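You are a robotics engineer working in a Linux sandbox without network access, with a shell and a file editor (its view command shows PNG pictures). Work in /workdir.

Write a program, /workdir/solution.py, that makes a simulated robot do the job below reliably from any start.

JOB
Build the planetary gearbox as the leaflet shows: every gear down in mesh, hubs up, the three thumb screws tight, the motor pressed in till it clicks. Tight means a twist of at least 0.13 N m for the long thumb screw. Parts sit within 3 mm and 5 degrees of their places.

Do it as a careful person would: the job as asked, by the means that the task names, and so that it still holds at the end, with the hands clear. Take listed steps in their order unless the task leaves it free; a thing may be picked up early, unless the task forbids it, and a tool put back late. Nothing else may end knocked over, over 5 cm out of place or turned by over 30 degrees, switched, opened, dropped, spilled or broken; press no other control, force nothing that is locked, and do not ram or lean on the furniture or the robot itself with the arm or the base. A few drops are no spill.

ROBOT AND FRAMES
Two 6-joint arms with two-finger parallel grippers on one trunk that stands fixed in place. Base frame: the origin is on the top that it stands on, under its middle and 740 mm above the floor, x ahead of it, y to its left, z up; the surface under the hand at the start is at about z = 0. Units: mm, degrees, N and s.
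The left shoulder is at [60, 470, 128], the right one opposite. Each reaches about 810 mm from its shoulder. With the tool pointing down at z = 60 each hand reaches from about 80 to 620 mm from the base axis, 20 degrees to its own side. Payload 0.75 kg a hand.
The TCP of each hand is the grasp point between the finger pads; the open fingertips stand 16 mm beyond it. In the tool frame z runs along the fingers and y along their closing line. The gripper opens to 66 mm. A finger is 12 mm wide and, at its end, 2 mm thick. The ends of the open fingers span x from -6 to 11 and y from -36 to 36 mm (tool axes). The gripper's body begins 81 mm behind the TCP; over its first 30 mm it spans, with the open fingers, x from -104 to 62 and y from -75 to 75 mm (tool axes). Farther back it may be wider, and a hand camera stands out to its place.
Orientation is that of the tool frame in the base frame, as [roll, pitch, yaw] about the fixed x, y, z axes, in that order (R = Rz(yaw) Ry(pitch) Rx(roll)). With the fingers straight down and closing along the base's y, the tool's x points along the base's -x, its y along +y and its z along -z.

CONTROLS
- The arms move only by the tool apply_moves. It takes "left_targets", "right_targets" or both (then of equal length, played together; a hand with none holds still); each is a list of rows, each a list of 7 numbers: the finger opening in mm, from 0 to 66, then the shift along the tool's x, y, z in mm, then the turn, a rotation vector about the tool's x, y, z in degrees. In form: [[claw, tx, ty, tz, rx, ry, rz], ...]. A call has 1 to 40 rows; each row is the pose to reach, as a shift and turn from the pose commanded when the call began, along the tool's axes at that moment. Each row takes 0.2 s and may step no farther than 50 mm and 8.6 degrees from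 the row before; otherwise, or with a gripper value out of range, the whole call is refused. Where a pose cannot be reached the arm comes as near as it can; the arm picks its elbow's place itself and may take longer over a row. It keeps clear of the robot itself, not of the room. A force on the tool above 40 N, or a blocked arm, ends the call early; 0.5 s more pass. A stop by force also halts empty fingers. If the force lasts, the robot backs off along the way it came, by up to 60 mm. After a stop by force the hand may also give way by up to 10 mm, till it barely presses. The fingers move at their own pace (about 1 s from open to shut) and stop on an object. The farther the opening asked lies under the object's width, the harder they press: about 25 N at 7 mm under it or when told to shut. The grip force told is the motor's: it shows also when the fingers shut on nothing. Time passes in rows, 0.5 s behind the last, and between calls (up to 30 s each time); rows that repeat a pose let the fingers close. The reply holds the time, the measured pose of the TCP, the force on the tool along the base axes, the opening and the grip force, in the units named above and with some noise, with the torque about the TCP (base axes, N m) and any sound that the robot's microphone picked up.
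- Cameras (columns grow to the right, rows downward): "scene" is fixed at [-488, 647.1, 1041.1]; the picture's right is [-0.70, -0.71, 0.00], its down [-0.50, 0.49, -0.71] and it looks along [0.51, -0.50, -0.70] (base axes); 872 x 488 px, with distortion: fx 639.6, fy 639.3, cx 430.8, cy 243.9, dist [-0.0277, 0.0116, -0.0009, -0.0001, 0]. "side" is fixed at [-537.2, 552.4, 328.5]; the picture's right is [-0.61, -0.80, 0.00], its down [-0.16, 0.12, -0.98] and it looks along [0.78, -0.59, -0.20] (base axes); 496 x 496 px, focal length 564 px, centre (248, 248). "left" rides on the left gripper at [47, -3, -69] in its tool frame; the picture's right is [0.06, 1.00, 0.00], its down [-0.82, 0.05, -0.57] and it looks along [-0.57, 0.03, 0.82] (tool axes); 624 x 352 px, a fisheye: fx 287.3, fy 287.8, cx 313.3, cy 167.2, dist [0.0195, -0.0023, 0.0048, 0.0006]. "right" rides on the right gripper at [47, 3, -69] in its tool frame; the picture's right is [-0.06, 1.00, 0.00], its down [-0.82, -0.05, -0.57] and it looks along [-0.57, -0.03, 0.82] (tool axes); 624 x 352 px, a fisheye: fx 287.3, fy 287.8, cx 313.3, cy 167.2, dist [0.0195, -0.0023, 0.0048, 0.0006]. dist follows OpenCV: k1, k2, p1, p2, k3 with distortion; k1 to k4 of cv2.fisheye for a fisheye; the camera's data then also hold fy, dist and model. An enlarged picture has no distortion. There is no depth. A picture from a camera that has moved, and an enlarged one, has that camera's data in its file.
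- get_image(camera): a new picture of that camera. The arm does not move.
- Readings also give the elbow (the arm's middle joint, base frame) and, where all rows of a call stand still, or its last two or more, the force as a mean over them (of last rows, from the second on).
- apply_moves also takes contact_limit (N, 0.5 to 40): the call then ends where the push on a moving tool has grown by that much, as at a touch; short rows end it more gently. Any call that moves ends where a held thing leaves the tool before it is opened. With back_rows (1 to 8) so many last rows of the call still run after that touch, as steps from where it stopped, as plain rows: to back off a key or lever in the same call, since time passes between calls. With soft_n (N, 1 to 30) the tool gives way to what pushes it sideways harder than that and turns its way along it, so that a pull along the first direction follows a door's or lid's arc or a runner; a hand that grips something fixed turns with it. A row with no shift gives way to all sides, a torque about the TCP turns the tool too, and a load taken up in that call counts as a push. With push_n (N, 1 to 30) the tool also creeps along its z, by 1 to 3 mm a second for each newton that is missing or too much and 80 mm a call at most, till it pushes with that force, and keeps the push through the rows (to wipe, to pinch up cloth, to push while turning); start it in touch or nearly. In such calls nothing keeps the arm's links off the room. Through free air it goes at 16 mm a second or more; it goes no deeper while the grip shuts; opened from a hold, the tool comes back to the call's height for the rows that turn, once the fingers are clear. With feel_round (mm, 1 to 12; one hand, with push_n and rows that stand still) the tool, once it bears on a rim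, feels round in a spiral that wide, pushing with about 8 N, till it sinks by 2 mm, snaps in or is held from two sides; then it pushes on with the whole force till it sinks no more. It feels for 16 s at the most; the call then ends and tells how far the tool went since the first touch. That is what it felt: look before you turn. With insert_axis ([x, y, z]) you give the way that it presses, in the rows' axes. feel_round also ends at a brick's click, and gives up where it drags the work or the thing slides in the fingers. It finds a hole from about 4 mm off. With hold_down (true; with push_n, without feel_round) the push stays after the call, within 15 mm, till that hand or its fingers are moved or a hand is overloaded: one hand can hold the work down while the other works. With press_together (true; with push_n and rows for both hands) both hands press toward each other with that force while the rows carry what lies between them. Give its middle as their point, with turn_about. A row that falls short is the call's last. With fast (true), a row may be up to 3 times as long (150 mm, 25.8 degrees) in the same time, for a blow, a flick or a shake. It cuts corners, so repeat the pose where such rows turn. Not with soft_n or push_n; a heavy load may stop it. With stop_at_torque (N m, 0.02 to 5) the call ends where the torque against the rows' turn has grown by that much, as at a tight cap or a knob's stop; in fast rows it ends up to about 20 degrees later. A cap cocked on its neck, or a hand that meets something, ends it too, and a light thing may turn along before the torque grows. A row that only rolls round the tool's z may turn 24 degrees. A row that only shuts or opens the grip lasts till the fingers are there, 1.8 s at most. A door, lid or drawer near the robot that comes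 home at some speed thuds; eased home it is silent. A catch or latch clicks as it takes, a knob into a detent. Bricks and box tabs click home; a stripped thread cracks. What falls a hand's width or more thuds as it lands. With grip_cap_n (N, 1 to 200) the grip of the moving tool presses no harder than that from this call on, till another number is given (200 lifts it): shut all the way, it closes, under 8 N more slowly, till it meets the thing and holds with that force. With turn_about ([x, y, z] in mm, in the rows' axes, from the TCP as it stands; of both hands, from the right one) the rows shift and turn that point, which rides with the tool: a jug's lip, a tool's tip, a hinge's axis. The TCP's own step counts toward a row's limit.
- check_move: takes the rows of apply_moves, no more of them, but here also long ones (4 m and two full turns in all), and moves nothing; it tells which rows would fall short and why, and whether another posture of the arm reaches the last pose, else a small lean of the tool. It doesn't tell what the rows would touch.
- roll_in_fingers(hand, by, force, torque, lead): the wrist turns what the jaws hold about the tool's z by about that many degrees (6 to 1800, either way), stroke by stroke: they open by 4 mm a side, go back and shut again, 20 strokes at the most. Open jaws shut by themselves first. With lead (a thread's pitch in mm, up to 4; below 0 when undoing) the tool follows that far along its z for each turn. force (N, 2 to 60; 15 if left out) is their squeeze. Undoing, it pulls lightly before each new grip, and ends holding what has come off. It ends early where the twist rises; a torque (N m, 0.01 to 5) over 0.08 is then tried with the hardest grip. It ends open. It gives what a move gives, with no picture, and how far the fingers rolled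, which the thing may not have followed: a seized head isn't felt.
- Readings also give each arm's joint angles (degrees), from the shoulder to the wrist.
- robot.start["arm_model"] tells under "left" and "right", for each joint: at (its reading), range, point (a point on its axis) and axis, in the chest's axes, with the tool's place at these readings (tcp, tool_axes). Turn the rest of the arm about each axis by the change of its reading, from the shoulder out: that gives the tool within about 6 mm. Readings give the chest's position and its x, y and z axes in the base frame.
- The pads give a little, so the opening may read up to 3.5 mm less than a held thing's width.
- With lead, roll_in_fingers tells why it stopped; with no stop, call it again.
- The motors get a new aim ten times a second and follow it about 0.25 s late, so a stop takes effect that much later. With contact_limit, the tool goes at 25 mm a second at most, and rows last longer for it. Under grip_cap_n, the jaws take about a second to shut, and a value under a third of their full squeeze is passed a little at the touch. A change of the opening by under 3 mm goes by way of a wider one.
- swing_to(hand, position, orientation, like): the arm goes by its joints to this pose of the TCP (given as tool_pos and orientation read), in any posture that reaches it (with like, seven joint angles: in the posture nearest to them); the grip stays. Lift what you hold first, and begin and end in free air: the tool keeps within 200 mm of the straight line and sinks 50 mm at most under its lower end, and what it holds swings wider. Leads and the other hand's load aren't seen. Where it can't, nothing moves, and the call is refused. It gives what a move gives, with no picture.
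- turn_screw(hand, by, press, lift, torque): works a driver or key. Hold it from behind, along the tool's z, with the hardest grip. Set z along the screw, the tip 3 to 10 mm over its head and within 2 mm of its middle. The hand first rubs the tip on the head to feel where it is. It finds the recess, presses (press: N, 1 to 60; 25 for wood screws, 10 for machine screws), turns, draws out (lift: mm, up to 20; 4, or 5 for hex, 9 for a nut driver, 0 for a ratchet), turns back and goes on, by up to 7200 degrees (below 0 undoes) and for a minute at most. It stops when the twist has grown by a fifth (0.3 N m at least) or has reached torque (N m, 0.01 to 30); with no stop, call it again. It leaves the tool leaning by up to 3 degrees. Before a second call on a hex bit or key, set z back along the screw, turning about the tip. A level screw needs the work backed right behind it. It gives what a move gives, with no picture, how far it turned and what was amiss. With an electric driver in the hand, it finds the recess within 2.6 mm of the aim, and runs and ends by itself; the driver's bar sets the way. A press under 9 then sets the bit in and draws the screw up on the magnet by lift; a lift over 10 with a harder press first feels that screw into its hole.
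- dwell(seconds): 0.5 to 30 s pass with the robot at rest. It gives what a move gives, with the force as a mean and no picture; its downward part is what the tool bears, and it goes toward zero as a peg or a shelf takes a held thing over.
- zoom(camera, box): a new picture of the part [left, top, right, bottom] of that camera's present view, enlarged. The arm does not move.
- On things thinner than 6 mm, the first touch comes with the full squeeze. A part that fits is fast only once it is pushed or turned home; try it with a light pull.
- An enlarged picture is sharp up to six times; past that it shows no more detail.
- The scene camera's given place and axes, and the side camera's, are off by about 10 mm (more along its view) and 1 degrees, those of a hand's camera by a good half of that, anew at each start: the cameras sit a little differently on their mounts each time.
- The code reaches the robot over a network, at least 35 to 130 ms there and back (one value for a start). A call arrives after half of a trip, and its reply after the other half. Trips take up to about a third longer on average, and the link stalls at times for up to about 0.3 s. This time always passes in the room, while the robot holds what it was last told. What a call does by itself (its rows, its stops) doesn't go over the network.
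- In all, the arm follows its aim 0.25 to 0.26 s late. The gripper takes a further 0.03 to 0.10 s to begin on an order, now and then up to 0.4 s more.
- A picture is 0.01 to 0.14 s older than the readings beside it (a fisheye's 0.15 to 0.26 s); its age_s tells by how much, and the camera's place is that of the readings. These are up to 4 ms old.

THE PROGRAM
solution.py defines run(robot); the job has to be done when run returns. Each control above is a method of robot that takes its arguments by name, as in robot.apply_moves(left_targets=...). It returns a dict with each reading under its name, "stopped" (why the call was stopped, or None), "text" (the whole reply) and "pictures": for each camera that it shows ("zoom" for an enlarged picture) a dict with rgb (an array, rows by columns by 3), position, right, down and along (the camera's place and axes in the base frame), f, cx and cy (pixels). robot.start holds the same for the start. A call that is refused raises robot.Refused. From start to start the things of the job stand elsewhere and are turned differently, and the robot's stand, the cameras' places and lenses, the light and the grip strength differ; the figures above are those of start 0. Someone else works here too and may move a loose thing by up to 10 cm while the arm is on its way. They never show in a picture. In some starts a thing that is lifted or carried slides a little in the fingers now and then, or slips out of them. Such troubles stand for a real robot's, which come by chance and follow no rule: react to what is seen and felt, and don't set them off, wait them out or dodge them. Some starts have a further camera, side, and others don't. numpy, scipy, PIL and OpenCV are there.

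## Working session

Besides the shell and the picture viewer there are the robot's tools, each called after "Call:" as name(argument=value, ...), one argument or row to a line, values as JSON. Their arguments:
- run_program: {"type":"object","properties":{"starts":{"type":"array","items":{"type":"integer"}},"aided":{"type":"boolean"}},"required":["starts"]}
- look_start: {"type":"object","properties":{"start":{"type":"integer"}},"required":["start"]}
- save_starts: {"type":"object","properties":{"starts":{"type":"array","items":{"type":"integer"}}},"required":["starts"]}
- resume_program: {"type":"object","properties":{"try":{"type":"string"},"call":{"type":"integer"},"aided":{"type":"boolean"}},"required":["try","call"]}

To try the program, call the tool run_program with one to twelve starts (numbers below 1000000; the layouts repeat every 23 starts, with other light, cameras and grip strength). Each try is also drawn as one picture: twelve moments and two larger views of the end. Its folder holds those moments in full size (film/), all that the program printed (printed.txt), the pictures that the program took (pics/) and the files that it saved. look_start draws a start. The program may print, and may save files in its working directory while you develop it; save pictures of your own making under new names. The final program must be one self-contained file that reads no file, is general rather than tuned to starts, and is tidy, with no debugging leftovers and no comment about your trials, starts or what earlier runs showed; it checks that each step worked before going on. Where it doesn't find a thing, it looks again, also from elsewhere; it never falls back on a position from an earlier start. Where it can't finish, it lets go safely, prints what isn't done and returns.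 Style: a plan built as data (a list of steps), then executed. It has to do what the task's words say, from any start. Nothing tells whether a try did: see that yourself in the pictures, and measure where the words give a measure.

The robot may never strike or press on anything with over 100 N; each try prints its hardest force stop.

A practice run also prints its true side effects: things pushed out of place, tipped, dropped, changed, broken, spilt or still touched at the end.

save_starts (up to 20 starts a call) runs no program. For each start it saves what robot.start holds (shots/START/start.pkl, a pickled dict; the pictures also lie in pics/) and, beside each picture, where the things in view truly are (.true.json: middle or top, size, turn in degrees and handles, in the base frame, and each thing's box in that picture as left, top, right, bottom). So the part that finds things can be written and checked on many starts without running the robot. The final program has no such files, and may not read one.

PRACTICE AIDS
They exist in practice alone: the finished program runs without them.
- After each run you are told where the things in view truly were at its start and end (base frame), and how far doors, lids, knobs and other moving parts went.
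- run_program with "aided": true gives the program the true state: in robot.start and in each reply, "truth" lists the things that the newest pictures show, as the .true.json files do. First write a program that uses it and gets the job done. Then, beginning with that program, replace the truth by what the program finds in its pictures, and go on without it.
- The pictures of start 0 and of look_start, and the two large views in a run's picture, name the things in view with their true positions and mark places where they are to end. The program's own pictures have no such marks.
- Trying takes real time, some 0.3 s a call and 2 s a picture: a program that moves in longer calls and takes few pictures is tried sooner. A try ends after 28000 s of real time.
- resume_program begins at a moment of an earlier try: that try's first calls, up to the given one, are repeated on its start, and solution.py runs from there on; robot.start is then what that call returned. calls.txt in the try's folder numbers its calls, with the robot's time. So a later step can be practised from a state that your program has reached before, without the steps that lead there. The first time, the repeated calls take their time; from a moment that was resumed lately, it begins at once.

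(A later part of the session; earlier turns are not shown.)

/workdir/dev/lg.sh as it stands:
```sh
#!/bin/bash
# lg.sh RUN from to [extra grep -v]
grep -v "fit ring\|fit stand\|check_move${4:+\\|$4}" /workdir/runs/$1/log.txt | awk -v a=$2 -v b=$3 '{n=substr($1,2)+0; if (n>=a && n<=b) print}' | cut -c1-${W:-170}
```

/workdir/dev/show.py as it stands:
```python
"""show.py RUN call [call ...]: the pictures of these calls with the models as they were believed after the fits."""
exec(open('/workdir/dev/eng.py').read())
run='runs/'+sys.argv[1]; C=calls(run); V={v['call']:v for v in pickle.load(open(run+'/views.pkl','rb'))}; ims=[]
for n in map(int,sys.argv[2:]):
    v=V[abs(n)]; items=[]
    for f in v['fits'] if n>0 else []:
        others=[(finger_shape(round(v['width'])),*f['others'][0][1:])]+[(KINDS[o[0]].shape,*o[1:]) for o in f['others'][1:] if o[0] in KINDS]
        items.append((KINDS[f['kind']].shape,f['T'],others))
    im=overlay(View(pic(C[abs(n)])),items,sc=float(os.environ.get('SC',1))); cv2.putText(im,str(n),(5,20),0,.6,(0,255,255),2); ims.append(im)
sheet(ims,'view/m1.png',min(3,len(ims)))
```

```bash
cd /workdir; bash dev/lg.sh 031_start46 630 760 | cut -c1-220 | head -120
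```

```text
[630 1182s]   roll_to (0, 23.3) False q6 0.4 axis [166.07 -48.98 154.65] F [ 0.1  0.8 -1.2] T -0.02 w 23.1 g 0.1
[630 1182s] ===== 20 the motor into the lid real 3116
[632 1182s]   choose_grip w 42 lean in part 0 take [ 236.56 -306.39   62.32] facing -5 lean 1 put facing -7.611464465996419 cpu 143.7
[635 1190s]   travel right to [ 236.56 -306.39   97.16] yaw -5 miss [ 0.78 -0.46  1.42]
[636 1190s]       fit motor: 0.61 n414 paint 0.8 d [ 0.44  0.15 -0.12] [ 0.2  -0.21  0.23] chi 0.7 f977 0.2s
[636 1190s]   resight [ 236.69 -306.27   35.23] yaw 85.3 tilt [-0.21  0.2 ]
[637 1193s]   arrive   miss [ 1.21 -0.56  0.66] turn [ 0.08  0.19 -0.07] F [ 0.5  -0.1   2.21]
[638 1195s]   arrive   miss [-0.42 -1.08  0.07] turn [-0.02  0.09  0.13] F [ 0.01 -0.51  1.39]
[639 1195s]       fit motor: 0.62 n422 paint 0.8 d [0.12 0.   0.  ] [ 0.02 -0.04  0.01] chi 0.1 f856 0.2s
[639 1195s]   resight [ 236.7  -306.17   35.23] yaw 85.3 tilt [-0.19  0.17]
[640 1197s]   arrive   miss [ 1.16 -0.05  0.9 ] turn [-0.03 -0.3  -0.07] F [0.79 0.43 2.3 ]
[641 1199s]   arrive   miss [0.62 0.48 0.4 ] turn [ 0.11  0.09 -0.08] F [0.68 0.17 2.47]
[642 1201s]   grip (30,) width 41.6 force 33.1 tips [ 237.35 -305.81   62.74] F [1.43 0.51 4.66]
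[644 1203s]       fit motor: 0.56 n390 paint 0.8 d [ 0.35 -0.06  0.11] [ 0.    0.01 -0.14] chi 0.5 f868 0.2s
[644 1203s]   inspect width 41.6 tips in part [-0.03 -0.63 27.42] [ -3.23   0.02 -43.41] yaw 90.0 tilt [0.21 0.01]
[645 1207s]    * apply_moves {'stopped': 'stopped in row 15 (right hand): the held thing left the tool; the commanded pose is now the measured one', 'stopped in row 15 (r
[645 1207s]   TROUBLE in travel : the right arm did not get through: stopped in row 15 (right hand): the held thing left the tool; the commanded pose is now the measured 
[646 1208s]   grip (48,) width 48.2 force 0.1 tips [ 214.14 -150.75  126.87] F [2.42 5.18 0.7 ]
[647 1210s]   offset motor [  36.03 -138.38  -17.84] tilt 1.0 turn 1.4
[647 1210s]   recover False
[650 1215s]   travel right to [ 173.62 -150.49  195.  ] yaw 0 miss [-0.13 -0.28 -0.62]
[651 1215s]       heaps (None, 27, 14) [[0.49, 391.36, -186.26], [0.48, 400.36, -53.26], [0.4, 437.36, -37.26], [0.38, 431.36, -189.26], [0.37, 371.36, -81.26], [0.35, 37
[651 1215s]     identify motor at 245 -147 4
[653 1219s]   travel right to [ 245.36 -147.26  101.41] yaw 0 miss [-0.15  0.28  1.78]
[654 1219s]       search: 0.19 n287 paint 0.2 8.0s
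[654 1219s]     identify motor at 210 -127 4
[656 1230s]   travel right to [ 210.36 -127.26  131.85] yaw 0 miss [-0.2  -1.94 -0.02]
[657 1230s]       search: 0.25 n274 paint 0.5 8.5s
[657 1230s]     identify motor at 282 -131 4
[659 1242s]   travel right to [ 282.36 -131.26  101.41] yaw 0 miss [-0.3  -0.59 -2.04]
[660 1242s]       search: 0.30 n262 paint 1.0 6.8s
[661 1253s]   travel right to [ 173.62 -150.49  195.  ] yaw 0 miss [-1.  -1.1 -0.9]
[662 1253s]       fit motor: 0.19 n440 paint 0.5 d [-1.04 -7.83 -2.23] [ 0.57 -0.01 -3.88] chi 2.6 f503 0.4s
[662 1253s]       fit motor: 0.30 n524 paint 0.3 d [-1.31  0.57  4.15] [-1.01 -0.15 -3.28] chi 1.8 f503 0.5s
[663 1253s]       fit motor: 0.28 n513 paint 0.3 d [0.21 0.2  3.37] [-0.05 -0.35 -0.28] chi 1.3 f1545 0.4s
[663 1253s]   admit motor missing 1 
[663 1253s]       fit motor: 0.22 n533 paint 0.6 d [-5.32 -2.41 11.17] [-0.34  0.93 -3.  ] chi 3.5 f503 0.4s
[664 1257s]   travel right to [ 170. -150.  195.] yaw 0 miss [ 0.68 -0.71  0.64]
[665 1257s]       heaps (None, 27, 14) [[0.49, 391.12, -185.66], [0.48, 399.12, -54.66], [0.4, 435.12, -36.66], [0.38, 431.12, -189.66], [0.37, 370.12, -82.66], [0.35, 37
[665 1257s]     identify motor at 232 -141 4
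[667 1262s]   travel right to [ 232.12 -140.66  101.41] yaw 0 miss [0.71 0.06 1.03]
[668 1262s]       search: 0.22 n230 paint 0.3 7.1s
[668 1262s]     identify motor at 272 -137 4
[670 1272s]   travel right to [ 272.12 -136.66  101.41] yaw 0 miss [-0.75 -1.09 -0.54]
[671 1272s]       search: 0.31 n212 paint 1.0 7.2s
[671 1272s]     identify motor at 199 -118 4
[673 1283s]   travel right to [ 199.12 -117.66  143.31] yaw 0 miss [ 0.44 -0.1  -1.26]
[674 1283s]       search: 0.25 n262 paint 0.9 8.7s
[675 1294s]   travel right to [ 170. -150.  195.] yaw 0 miss [-0.56 -0.84  0.44]
[676 1294s]       fit motor: 0.17 n458 paint 0.4 d [ 0.13 -1.73 -0.58] [-0.26  0.1  -3.39] chi 0.7 f503 0.5s
[676 1294s]       fit motor: 0.30 n524 paint 0.3 d [-1.86  0.19  5.13] [-1.09 -0.26 -3.39] chi 2.0 f503 0.7s
[677 1294s]       fit motor: 0.28 n513 paint 0.5 d [ 8.4   0.05 -2.27] [ 0.03  0.21 -0.37] chi 2.7 f1550 0.4s
[677 1294s]   admit motor missing 1 
[677 1294s]       fit motor: 0.22 n533 paint 0.6 d [-5.11 -2.32 11.67] [-0.32  0.72  3.04] chi 3.4 f503 0.4s
[678 1300s]   travel right to [ 110. -100.  195.] yaw 0 miss [-1.26  0.11 -0.95]
[679 1300s]       heaps (None, 27, 14) [[0.3, 153.52, -109.53], [0.28, 193.52, -113.53], [0.27, 372.52, -77.53], [0.22, 371.52, -154.53], [0.2, 370.52, -37.53], [0.2, 227
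[679 1300s]     identify motor at 154 -110 4
[681 1304s]   travel right to [ 153.52 -109.53  149.9 ] yaw 0 miss [ 0.33 -0.33  0.2 ]
[682 1304s]       search: 0.28 n248 paint 0.9 8.7s
[683 1315s]   travel right to [ 110. -100.  195.] yaw 0 miss [-1.07 -0.02 -1.74]
[684 1315s]       fit motor: 0.12 n406 paint 0.3 d [ 1.92 -4.46 -4.97] [-0.01  0.23  8.56] chi 1.0 f503 1.5s
[685 1320s]   travel right to [  70. -190.  195.] yaw 0 miss [-0.19 -0.48  1.37]
[686 1320s]       heaps (None, 27, 14) [[0.39, 212.38, -259.82], [0.24, 251.38, -268.82], [0.23, 182.38, -286.82], [0.2, 174.38, -246.82], [0.19, 122.38, -194.82], [0.19,
[686 1320s]     identify motor at 212 -260 4
[688 1325s]   travel right to [ 212.38 -259.82  101.41] yaw 0 miss [ 2.39 -0.48  2.04]
[689 1325s]       search: 0.54 n243 paint 0.9 4.3s
[690 1325s]       fit motor: 0.48 n437 paint 1.0 d [ 0.64 -2.86 -0.92] [ -0.54   1.79 -10.98] chi 2.9 f937 0.2s
[692 1334s]   travel right to [ 212.38 -259.82  101.41] yaw 70 miss [-0.23  0.26 -0.97]
[693 1334s]       fit motor: 0.49 n374 paint 1.0 d [-0.96  1.75  2.1 ] [ 0.42 -2.44  5.  ] chi 1.3 f822 0.2s
[693 1334s]   admit motor missing 0 [ 224.14 -292.85   30.88] yaw 105.0 tilt [-5.03 91.1 ] tilt 91 span [ 8.2 52.7]
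[695 1334s]   choose_grip w 42 lean in part 40 take [ 215.59 -266.43   28.03] facing -73 lean 51 put facing -7.6354107092720795 cpu 213.5
[697 1343s]   travel right to [ 215.59 -266.43   74.72] yaw -73 miss [-0.65  0.21 -0.85]
[698 1343s]       fit motor: 0.36 n445 paint 1.0 d [-1.73  0.28 -0.21] [-0.3  -0.57  3.14] chi 2.9 f682 0.2s
[698 1343s]   resight [ 223.84 -292.91   32.39] yaw 108.3 tilt [-0.2  90.77]
[699 1345s]   arrive   miss [ 0.36  1.16 -0.9 ] turn [0.41 0.11 0.22] F [0.34 1.53 1.72]
[700 1348s]   arrive   miss [-0.08  0.09  0.58] turn [0.09 0.13 0.06] F [0.23 0.45 1.58]
[701 1348s]       fit motor: 0.36 n430 paint 0.8 d [0.29 0.36 0.22] [ 0.03 -0.95  0.11] chi 2.4 f736 0.2s
[701 1348s]   resight [ 223.51 -292.98   32.33] yaw 108.4 tilt [-0.03 90.05]
[702 1350s]   arrive   miss [-0.09  1.94  0.26] turn [ 0.43  0.05 -0.04] F [0.46 0.83 1.84]
[703 1352s]   arrive   miss [ 0.53  0.5  -0.14] turn [-0.01  0.11  0.13] F [0.1  0.54 1.91]
[704 1353s]   grip (30,) width 41.6 force 33.3 tips [ 215.4  -266.18   29.66] F [-0.12 -0.64  2.48]
[706 1356s]       fit motor: 0.47 n335 paint 0.9 d [ 1.58 -0.59  0.75] [ 0.1   0.27 -0.07] chi 2.3 f891 0.1s
[706 1356s]   inspect width 41.6 tips in part [ 0.94 -0.13 27.34] [ 15.83  -0.14 -36.31] yaw -179.9 tilt [ 0.09 40.09]
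[707 1363s]   travel right to [195.11  -8.32 166.99] yaw -8 miss [ 1.14 -2.05 -5.48]
[708 1363s]       fit motor: 0.55 n332 paint 0.1 d [-0.02 -0.32 -0.26] [-0.22  0.03 -0.  ] chi 0.9 f884 0.0s
[708 1363s]   inspect width 41.6 tips in part [ 0.96  0.07 27.5 ] [ 15.95   0.17 -36.41] yaw -179.8 tilt [-0.09 40.12]
[709 1363s]       fit lid: 0.53 n47 paint 1.0 d [-2.26 -1.24  0.01] [-0.07  0.28  0.9 ] chi 4.0 f679 0.2s
[709 1363s]   follow_carrier 
[710 1366s]   arrive   miss [ 1.07 -1.86 -2.38] turn [-0.78  0.01  0.02] F [ 5.42  7.79 -1.84]
[711 1368s]   arrive   miss [ 0.4   0.09 -3.5 ] turn [-0.4  -0.01 -0.27] F [ 6.28  9.17 -1.46]
[712 1370s]   arrive   miss [ 0.47 -0.45 -1.47] turn [-0.27 -0.1   0.11] F [ 3.77  5.85 -2.97]
[713 1372s]   arrive   miss [-0.11  0.08  0.46] turn [ 0.03 -0.01  0.25] F [ 5.94  8.77 -1.4 ]
[713 1372s]   offset motor [-0.09  0.05 17.46] tilt 0.0 turn 0.3
[714 1374s]   sink 10.5 tips [194.73  -8.   153.87] F [ 4.77  7.15 -1.65]
[714 1374s]   offset motor [-0.06  0.55  9.8 ] tilt 0.3 turn 0.3
[715 1376s]   sink 12.3 tips [194.83  -8.56 144.01] F [5.63 6.57 2.94]
[715 1376s]   offset motor [ 0.22  0.07 -0.06] tilt 0.6 turn 0.1
[716 1376s]       fit motor: 0.52 n304 paint 0.1 d [ 0.06 -0.03 -0.15] [-0.06 -0.02 -0.02] chi 0.3 f887 0.1s
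[716 1376s]   inspect width 41.6 tips in part [ 0.95  0.09 27.56] [ 15.98   0.22 -36.47] yaw -179.8 tilt [-0.17 40.11]
[717 1376s]       fit lid: 0.49 n129 paint 1.0 d [-0.94 -0.28  0.2 ] [ 0.08 -0.09  0.62] chi 2.7 f589 0.1s
[717 1376s]       fit lid: 0.49 n129 paint 1.0 d [-0.92 -0.27  0.16] [ 0.11 -0.12  0.63] chi 2.0 f589 0.2s
[717 1376s]   follow_carrier 
[717 1376s]   offset motor [-0.15  0.19 -0.76] tilt 0.5 turn -0.5
[718 1378s]   grip (48,) width 47.6 force 0.0 tips [195.02  -8.82 141.04] F [5.33 7.57 0.98]
[720 1380s]       fit motor: 0.53 n301 paint 0.0 d [ 0.02  0.56 -0.22] [0.26 0.31 0.13] chi 0.7 f1033 0.4s
[720 1380s]   offset motor [-0.19 -0.16 -0.91] tilt 0.7 turn -0.3
[720 1380s]   sits True
[721 1380s]       fit lid: 0.58 n166 paint 1.0 d [-0.19 -0.43  0.2 ] [-0.01 -0.11  0.28] chi 1.4 f729 0.1s
[721 1380s]   follow_carrier 
[721 1380s] ===== 21 the motor pressed home real 3496
[722 1384s]   travel right to [194.51  -8.53 175.13] yaw -8 miss [-2.78 -0.1   3.69]
[723 1386s]   arrive   miss [-1.53  0.07  2.84] turn [0.69 0.16 0.2 ] F [3.22 9.14 1.96]
[724 1388s]   arrive   miss [-0.42 -0.39  2.5 ] turn [0.09 0.13 0.09] F [2.59 8.3  2.27]
[725 1390s]   arrive   miss [ 0.01 -0.5   3.42] turn [-0.02  0.05  0.09] F [2.76 6.88 2.14]
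[726 1392s]   arrive   miss [ 0.77 -0.22  1.4 ] turn [ 0.36 -0.21 -0.39] F [2.53 7.49 4.73]
[727 1396s]   press (15,) tips [195.52  -8.46 158.75] F [ 0.92  1.1  15.01]
[731 1400s]   travel right to [194.51  -8.53 175.13] yaw -8 miss [-0.96 -0.   -1.96]
[732 1400s]       fit lid: 0.54 n361 paint 1.0 d [-1.04 -1.46 -0.16] [-0.04  0.43  0.26] chi 2.7 f667 0.3s
[732 1400s]   follow_carrier 
[733 1400s]       fit motor: 0.36 n246 paint 0.8 d [-0.43 -0.46  1.16] [-0.63 -0.28 -0.15] chi 1.2 f960 0.5s
```

```bash
cd /workdir; grep -n "def " src/70_build.py src/80_plan.py; sed -n '/def press_home/,/^    def /p' src/70_build.py
```

```text
src/70_build.py:27:    def last(self, kind):
src/70_build.py:30:    def part_in(self, seat):
src/70_build.py:34:    def poses_in(self, seat):
src/70_build.py:40:    def offset(self, part, seat):
src/70_build.py:45:    def gap(self, part, seat):
src/70_build.py:50:    def grips(self, arm, part):
src/70_build.py:70:    def choose_grip(self, arm, part, seat):
src/70_build.py:87:    def resight(self, arm, part):
src/70_build.py:94:    def overlap(part, T):
src/70_build.py:98:    def pick(self, part, seat):
src/70_build.py:127:    def inspect(self, arm):
src/70_build.py:135:    def goal_in(self, arm, seat, aim=(0, 0, 0)):
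src/70_build.py:141:    def lower(self, arm, seat):
src/70_build.py:153:    def insert(self, arm, seat):
src/70_build.py:167:    def let_go(self, arm, opening, parent=None):
src/70_build.py:175:    def sits(self, arm, part, seat):
src/70_build.py:194:    def fit_part(self, seat):
src/70_build.py:207:    def over_screw(self, arm, screw, depth, facing=None):
src/70_build.py:212:    def see_screw(self, arm, screw):
src/70_build.py:216:    def straddle(self, arm, screw):
src/70_build.py:225:    def tighten(self, seat):
src/70_build.py:258:    def press_home(self, seat):
src/70_build.py:262:        def above(height):
src/70_build.py:281:    def set_downs(self, arm):
src/70_build.py:302:    def set_down(self, arm):
src/70_build.py:323:    def forget(self, part):
src/70_build.py:327:    def recover(self, seat):
src/70_build.py:340:    def carry_out(self, act, seat):
src/70_build.py:353:    def withdraw(self):
src/80_plan.py:27:def run(robot):
    def press_home(self, seat):
        """Unless the motor has clicked home already, presses on it with the fingertips till it does."""
        motor, arm = self.part_in(seat), self.active

        def above(height):
            return tips_at(*carry(motor.place(), (0, 0, MOTOR.height + height)), arm.facing)

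        for force in (15, 25, 30):
            if arm.clicked and self.gap(motor, seat) < HOME:
                return
            arm.opening = 20.0
            self.travel(arm, above(20), rest=4)
            arm.settle(above(2), 1.0)
            arm.press(force)
            self.travel(arm, above(20), rest=4)
            self.look_at_work(arm)
            motor.loosen(spread((0.5, 0.5, 3), 1.5, 1))
            self.look(arm, motor)
        if self.gap(motor, seat) > HOME:
            raise Trouble("the motor does not click home")

    # troubles

    def set_downs(self, arm):
```

```bash
cd /workdir; bash dev/lg.sh 031_start46 733 760 | cut -c1-220 | head -60; echo; for s in 45 47 48 49 50 51; do grep -n "snap" runs/031_start$s/log.txt | cut -c1-200| head -3; done; echo; sed -n 135,193p src/70_build.py; grep -n "clicked" src/*.py
```

```text
[733 1400s]       fit motor: 0.36 n246 paint 0.8 d [-0.43 -0.46  1.16] [-0.63 -0.28 -0.15] chi 1.2 f960 0.5s
[734 1403s]   travel right to [195.11  -9.43 176.32] yaw -8 miss [0.19 0.12 0.2 ]
[735 1405s]   arrive   miss [ 0.19 -0.49  2.99] turn [ 0.06 -0.13  0.06] F [2.77 7.31 1.86]
[736 1407s]   arrive   miss [0.11 0.27 0.66] turn [0.17 0.07 0.08] F [2.77 8.32 1.97]
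[737 1411s]   press (25,) tips [195.36  -8.37 158.56] F [-0.27 -2.72 22.46]
[742 1416s]   travel right to [195.11  -9.43 176.32] yaw -8 miss [ 0.65 -0.75 -1.06]
[743 1416s]       fit lid: 0.56 n359 paint 1.0 d [-0.5  -0.13 -0.1 ] [0.01 0.23 0.07] chi 1.0 f657 0.1s
[743 1416s]   follow_carrier 
[744 1416s]       fit motor: 0.40 n245 paint 0.8 d [-0.07 -0.26  0.08] [-0.06  0.01  0.18] chi 0.5 f955 0.5s
[745 1419s]   travel right to [195.17  -9.23 176.38] yaw -8 miss [-0.68 -0.84 -1.68]
[746 1421s]   arrive   miss [ 1.48 -0.82  2.49] turn [ 0.11 -0.01  0.2 ] F [2.71 8.11 2.16]
[747 1423s]   arrive   miss [-0.65 -0.02 -0.03] turn [ 0.14  0.07 -0.27] F [2.82 7.94 1.44]
[748 1427s]   press (30,) tips [194.71  -8.16 158.5 ] F [-0.66 -3.69 26.2 ]
[753 1432s]   travel right to [195.17  -9.23 176.38] yaw -8 miss [-0.95 -0.81 -1.96]
[754 1432s]       fit lid: 0.55 n358 paint 1.0 d [-0.56 -0.45 -0.18] [-0.06  0.2   0.11] chi 1.2 f664 0.1s
[754 1432s]   follow_carrier 
[755 1432s]       fit motor: 0.39 n272 paint 0.8 d [-0.21  0.01 -0.4 ] [-0.08  0.11  0.34] chi 0.5 f955 0.5s
[755 1432s]   offset motor [ 0.56  0.68 -0.07] tilt 1.0 turn 0.0
[756 1438s]   travel right to [ 200. -320.  205.] yaw 0 miss [ 0.33 -0.27 -1.52]
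[756 1438s] END real 3650

1093:[641 1205s]    * apply_moves {'heard': 'snap'}
1123:[640 1194s]    * apply_moves {'heard': 'snap'}
1126:[645 1203s]    * apply_moves {'heard': 'snap'}
1135:[660 1221s]    * apply_moves {'heard': 'snap'}
1238:[738 1411s]    * apply_moves {'heard': 'snap'}
1208:[729 1363s]    * apply_moves {'heard': 'snap'}

    def goal_in(self, arm, seat, aim=(0, 0, 0)):
        """The tool's pose at which the held part sits in its seat, or is shifted and turned a little from there."""
        base, aside = self.last(seat.on).place(), flat(*aim[:2], 0, aim[2] if seat.mesh else 0)
        return min((base @ T @ aside @ inv(arm.held.local) for T in self.poses_in(seat)),
                   key=lambda T: abs(wrap(facing_of(T) - arm.facing)))

    def lower(self, arm, seat):
        """Lowers the held part past one guide after the other; tells whether it got past them."""
        free = arm.push
        for depth in [gate - 7 for gate in seat.gates if gate > 12] + [-2.5]:
            for _ in range(4):
                arm.sink(self.gap(arm.held, seat) - depth)
                if self.gap(arm.held, seat) < depth + (3 if depth > 0 else 1.5) or arm.push > free + 3.5:
                    break
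            if depth > 0 and self.gap(arm.held, seat) > depth + 4:
                return False
        return True

    def insert(self, arm, seat):
        part = arm.held
        for aim in AIMS:
            self.travel(arm, raised(self.goal_in(arm, seat), seat.gates[0] + 9), rest=4)
            self.inspect(arm)
            self.look_at_work(arm)
            arm.settle(raised(self.goal_in(arm, seat, aim), seat.gates[0] + 3), 0.45, part.local[:3, 3])
            if self.lower(arm, seat):
                self.inspect(arm)
                self.look_at_work(arm)
                if self.gap(part, seat) < seat.slack:
                    return
        raise Trouble(f"the {seat.kind.name} does not go in")

    def let_go(self, arm, opening, parent=None):
        part, arm.held = arm.held, None
        part.hang_on(parent)
        part.loosen(spread(0.7, 1, 3 if part.kind.shape.period < 100 else 1.5))
        arm.grip(opening)
        arm.move(raised(arm.place(), self.overlap(part, arm.place()) + 14), rest=4, step=6)
        return part

    def sits(self, arm, part, seat):
        """Looks whether the part sits in its seat. If not, it counts as loose again, or as not yet found."""
        self.built.append(part)
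        margin = 1.1 if part.kind.radius > 28 else 1.25
        seen = self.look(arm, part, margin)
        if not seen:
            over = carry(part.place(), (0, 0, part.kind.height + 18))
            self.travel(arm, tips_at(*over, facing_of(arm.place())), rest=4)
            seen = self.seek(arm, part, (spread(0.1, 0.1, 0.1), spread(2.5, 4, 10), spread(5, 8, 30)), margin)
        shift, tilt = self.offset(part, seat)
        if seen and shift[2] < seat.slack and norm(shift[:2]) < 2.5 and tilt < 4:
            return True
        self.built.remove(part)
        self.forget(part)
        if seen:
            part.hang_on(None)
            self.loose.append(part)
        return False

src/50_arm.py:58:        self.opening, self.held, self.hold, self.facing, self.pinned, self.clicked = 66.0, None, None, 0.0, False, False
src/50_arm.py:70:        self.clicked |= any(sound in str(reply.get("heard")) for sound in ("snap", "click"))
src/70_build.py:19:HOME = 1.3          # the most that the motor seems to stand over its seat once it has clicked
src/70_build.py:119:        arm.held, arm.clicked = part, False
src/70_build.py:259:        """Unless the motor has clicked home already, presses on it with the fingertips till it does."""
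src/70_build.py:266:            if arm.clicked and self.gap(motor, seat) < HOME:
```

```bash
cd /workdir; ls runs/031_start46 | head -30; ls runs/031_start46/film; ls runs/031_start46/pics | tail -12; grep -n "heard\|click\|snap" runs/031_start46/log.txt | cut -c1-260 | tail; tail -12 runs/031_start46/calls.txt | cut -c1-200
```

```text
calls.pkl
calls.txt
film
film.png
log.txt
ov
pics
printed.txt
solution.py
state_00_0.pkl
state_01_72.pkl
state_02_97.pkl
state_03_129.pkl
state_04_160.pkl
state_05_186.pkl
state_06_217.pkl
state_07_246.pkl
state_08_274.pkl
state_09_301.pkl
state_10_328.pkl
state_11_352.pkl
state_12_379.pkl
state_13_407.pkl
state_14_431.pkl
state_15_467.pkl
state_16_496.pkl
state_17_525.pkl
state_18_557.pkl
state_19_594.pkl
state_20_630.pkl
00_0s.png
01_53s.png
02_93s.png
03_151s.png
04_222s.png
05_347s.png
06_485s.png
07_704s.png
08_824s.png
09_1019s.png
10_1190s.png
11_1438s.png
794_zoom.json
794_zoom.png
795_zoom.json
795_zoom.png
805_zoom.json
805_zoom.png
806_zoom.json
806_zoom.png
816_zoom.json
816_zoom.png
817_zoom.json
817_zoom.png
745 1418.9 s apply_moves
746 1420.9 s apply_moves
747 1422.9 s apply_moves
748 1426.7 s apply_moves
749 1427.5 s apply_moves
750 1428.3 s apply_moves
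751 1429.1 s apply_moves
752 1429.9 s swing_to
753 1431.7 s apply_moves
754 1431.8 s zoom
755 1432.2 s zoom
756 1437.6 s apply_moves
```

```bash
cd /workdir; for s in 45 47 48 49 50 51 52 53 54 55 56; do echo "== $s"; awk '/===== 20/{f=1} f' runs/031_start$s/log.txt | grep "sink\|snap\|press (\|=====\|grip (4\|choose_grip" | cut -c1-150; done
```

```text
== 45
[620 1169s] ===== 20 the motor into the lid real 3100
[622 1169s]   choose_grip w 42 lean in part 0 take [ 191.51 -294.77   56.77] facing -3 lean 0 put facing 6.218508372275088 cpu 141.3
[639 1202s]   sink 11.1 tips [167.67   1.13 151.94] F [ 1.86  7.77 -0.04]
[640 1204s]   sink 10.8 tips [167.33   0.32 149.25] F [0.61 2.35 1.45]
[641 1205s]    * apply_moves {'heard': 'snap'}
[641 1205s]   sink 8.1 tips [167.34   0.52 143.46] F [0.51 2.9  5.57]
[644 1207s]   grip (48,) width 47.6 force 0.0 tips [167.97   1.11 143.62] F [0.67 2.75 2.31]
[647 1210s] ===== 21 the motor pressed home real 3211
== 47
[617 1156s] ===== 20 the motor into the lid real 3114
[619 1156s]   choose_grip w 42 lean in part 0 take [ 249.34 -278.22   61.9 ] facing 1 lean 1 put facing -9.558677504506946 cpu 156.8
[638 1190s]   sink 10.3 tips [161.     4.78 154.04] F [ 1.3   6.98 -1.07]
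[639 1193s]   sink 12.3 tips [160.82   3.94 149.13] F [0.53 1.43 1.69]
[640 1194s]    * apply_moves {'heard': 'snap'}
[640 1194s]   sink 7.4 tips [160.6    4.16 144.53] F [0.19 1.29 6.39]
[643 1196s]   grip (48,) width 47.6 force 0.0 tips [161.8    5.14 142.73] F [0.63 2.83 2.91]
[646 1199s] ===== 21 the motor pressed home real 3224
== 48
[613 1151s] ===== 20 the motor into the lid real 3155
[615 1151s]   choose_grip w 42 lean in part 0 take [ 262.46 -294.79   61.72] facing -0 lean 0 put facing -7.4723419480004 cpu 147.5
[633 1184s]   sink 11.0 tips [229.37  -7.67 152.48] F [3.35 8.94 1.07]
[634 1186s]   sink 11.1 tips [228.74  -8.42 150.7 ] F [1.8  3.59 4.92]
[637 1188s]   grip (48,) width 47.6 force 0.0 tips [229.13  -7.91 150.3 ] F [1.37 4.04 1.42]
[640 1191s] ===== 21 the motor pressed home real 3254
[645 1203s]    * apply_moves {'heard': 'snap'}
[645 1203s]   press (15,) tips [228.3   -7.7  157.49] F [ 0.53  2.69 13.81]
== 49
[626 1165s] ===== 20 the motor into the lid real 3078
[628 1165s]   choose_grip w 42 lean in part 0 take [ 192.25 -283.59   56.99] facing 2 lean 1 put facing 0.15788692263317483 cpu 141.7
[649 1204s]   sink 10.6 tips [137.09   4.22 158.71] F [ 1.42  7.93 -0.85]
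[650 1206s]   sink 11.8 tips [137.05   5.   150.55] F [1.48 6.81 3.88]
[653 1208s]   grip (48,) width 47.6 force 0.0 tips [137.11   5.33 150.46] F [1.19 6.66 2.12]
[656 1210s] ===== 21 the motor pressed home real 3187
[660 1221s]    * apply_moves {'heard': 'snap'}
[660 1221s]   press (15,) tips [136.29   5.93 156.9 ] F [ 0.12 -0.01 14.47]
== 50
[706 1357s] ===== 20 the motor into the lid real 3396
[708 1357s]   choose_grip w 42 lean in part 0 take [ 259.49 -293.7    62.31] facing 1 lean 0 put facing -3.6039641333698174 cpu 168.8
[725 1390s]   sink 8.7 tips [159.01  -0.14 153.37] F [ 1.4   6.64 -0.97]
[726 1392s]   sink 12.1 tips [158.77  -0.35 144.78] F [1.39 6.13 5.11]
[729 1394s]   grip (48,) width 47.6 force 0.1 tips [159.1    0.12 142.95] F [1.37 5.76 2.  ]
[732 1396s] ===== 21 the motor pressed home real 3479
[738 1411s]    * apply_moves {'heard': 'snap'}
[738 1411s]   press (15,) tips [157.83  -0.54 156.79] F [-0.22  0.6  14.23]
== 51
[688 1291s] ===== 20 the motor into the lid real 3263
[690 1291s]   choose_grip w 42 lean in part 0 take [ 199.11 -283.33   57.29] facing -1 lean 2 put facing 7.782749666458709 cpu 136.3
[716 1341s]   sink 9.1 tips [145.94   3.67 152.8 ] F [ 1.86  7.75 -1.09]
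[717 1343s]   sink 12.1 tips [146.64   3.06 144.56] F [1.74 7.57 3.6 ]
[720 1345s]   grip (48,) width 47.5 force 0.0 tips [146.31   2.72 143.79] F [1.5  6.67 1.96]
[723 1348s] ===== 21 the motor pressed home real 3383
[729 1363s]    * apply_moves {'heard': 'snap'}
[729 1363s]   press (15,) tips [146.33   2.68 157.15] F [ 0.41  0.82 14.6 ]
== 52
[605 1149s] ===== 20 the motor into the lid real 2917
[607 1149s]   choose_grip w 42 lean in part 0 take [ 248.71 -290.     62.62] facing -2 lean 0 put facing 9.328501322612041 cpu 144.7
[627 1187s]   sink 11.1 tips [174.52  -2.27 156.55] F [ 2.3  10.14 -0.76]
[628 1189s]   sink 9.5 tips [174.46  -2.48 150.76] F [1.95 9.1  2.37]
[629 1190s]   sink 3.7 tips [174.49  -2.26 150.55] F [1.98 7.47 4.71]
[632 1192s]   grip (48,) width 47.5 force 0.1 tips [174.59  -2.59 148.27] F [1.71 6.95 1.89]
[635 1195s] ===== 21 the motor pressed home real 3053
[641 1210s]    * apply_moves {'heard': 'snap'}
[641 1210s]   press (15,) tips [174.63  -1.21 156.82] F [ 0.87  1.82 14.41]
== 53
[585 1027s] ===== 20 the motor into the lid real 2787
[587 1027s]   choose_grip w 42 lean in part 0 take [ 192.78 -280.67   58.29] facing -1 lean 1 put facing 1.3134551606145954 cpu 132.5
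[603 1055s]   sink 10.5 tips [126.28  -7.   151.95] F [ 1.37  7.58 -0.36]
[604 1057s]   sink 10.7 tips [126.28  -6.82 145.23] F [1.38 6.59 3.87]
[607 1058s]   grip (48,) width 47.6 force 0.2 tips [125.92  -6.71 145.34] F [0.89 4.27 0.66]
[610 1061s] ===== 21 the motor pressed home real 2875
[613 1069s]    * apply_moves {'heard': 'snap'}
[613 1069s]   press (15,) tips [126.25  -6.12 156.64] F [ 0.05 -1.7  15.83]
== 54
[631 1181s] ===== 20 the motor into the lid real 3004
[633 1181s]   choose_grip w 42 lean in part 0 take [ 249.32 -282.22   61.82] facing -0 lean 0 put facing -7.883912020847128 cpu 138.2
[656 1225s]   sink 12.7 tips [169.53  -8.22 149.87] F [ 1.9   8.05 -1.17]
[657 1227s]   sink 8.8 tips [169.41  -7.73 144.77] F [1.55 6.62 2.2 ]
[658 1228s]   sink 3.7 tips [169.54  -7.72 144.67] F [1.06 3.16 5.18]
[661 1230s]   grip (48,) width 47.5 force 0.1 tips [169.66  -6.52 143.01] F [1.3  5.68 2.07]
[664 1232s] ===== 21 the motor pressed home real 3130
[669 1245s]    * apply_moves {'heard': 'snap'}
[669 1245s]   press (15,) tips [169.82  -6.18 156.66] F [ 0.41  1.2  14.16]
== 55
[697 1296s] ===== 20 the motor into the lid real 3128
[699 1296s]   choose_grip w 42 lean in part 0 take [ 200.22 -283.93   57.95] facing -0 lean 1 put facing 6.79982956802962 cpu 144.2
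[717 1330s]   sink 11.6 tips [136.76  -5.7  149.9 ] F [-0.12  0.81 -0.35]
[718 1332s]    * apply_moves {'heard': 'snap'}
[718 1332s]   sink 8.9 tips [136.57  -5.41 143.81] F [0.41 2.29 6.83]
[721 1334s]   grip (48,) width 47.5 force 0.0 tips [136.88  -5.15 142.63] F [ 0.17 -0.56  2.12]
[724 1336s] ===== 21 the motor pressed home real 3227
== 56
[635 1222s] ===== 20 the motor into the lid real 2996
[637 1222s]   choose_grip w 42 lean in part 0 take [ 202.6  -278.54   56.42] facing 0 lean 3 put facing 7.09570784020613 cpu 175.3
[655 1257s]   sink 10.0 tips [183.32   5.   152.89] F [ 2.36  8.2  -1.27]
[656 1259s]   sink 11.7 tips [183.04   4.67 145.09] F [2.23 7.85 1.94]
[657 1260s]   sink 3.9 tips [182.98   4.72 144.91] F [1.59 6.46 4.52]
[660 1262s]   grip (48,) width 47.5 force 0.1 tips [183.41   4.42 144.35] F [1.57 5.73 2.12]
[663 1265s] ===== 21 the motor pressed home real 3103
[667 1276s]    * apply_moves {'heard': 'snap'}
[667 1276s]   press (15,) tips [183.41   4.85 157.35] F [-0.02  1.16 13.66]
```

```bash
cd /workdir; python3 dev/show.py 031_start46 717 720 744 755; ls view/m1.png
```

```text
view/m1.png
```

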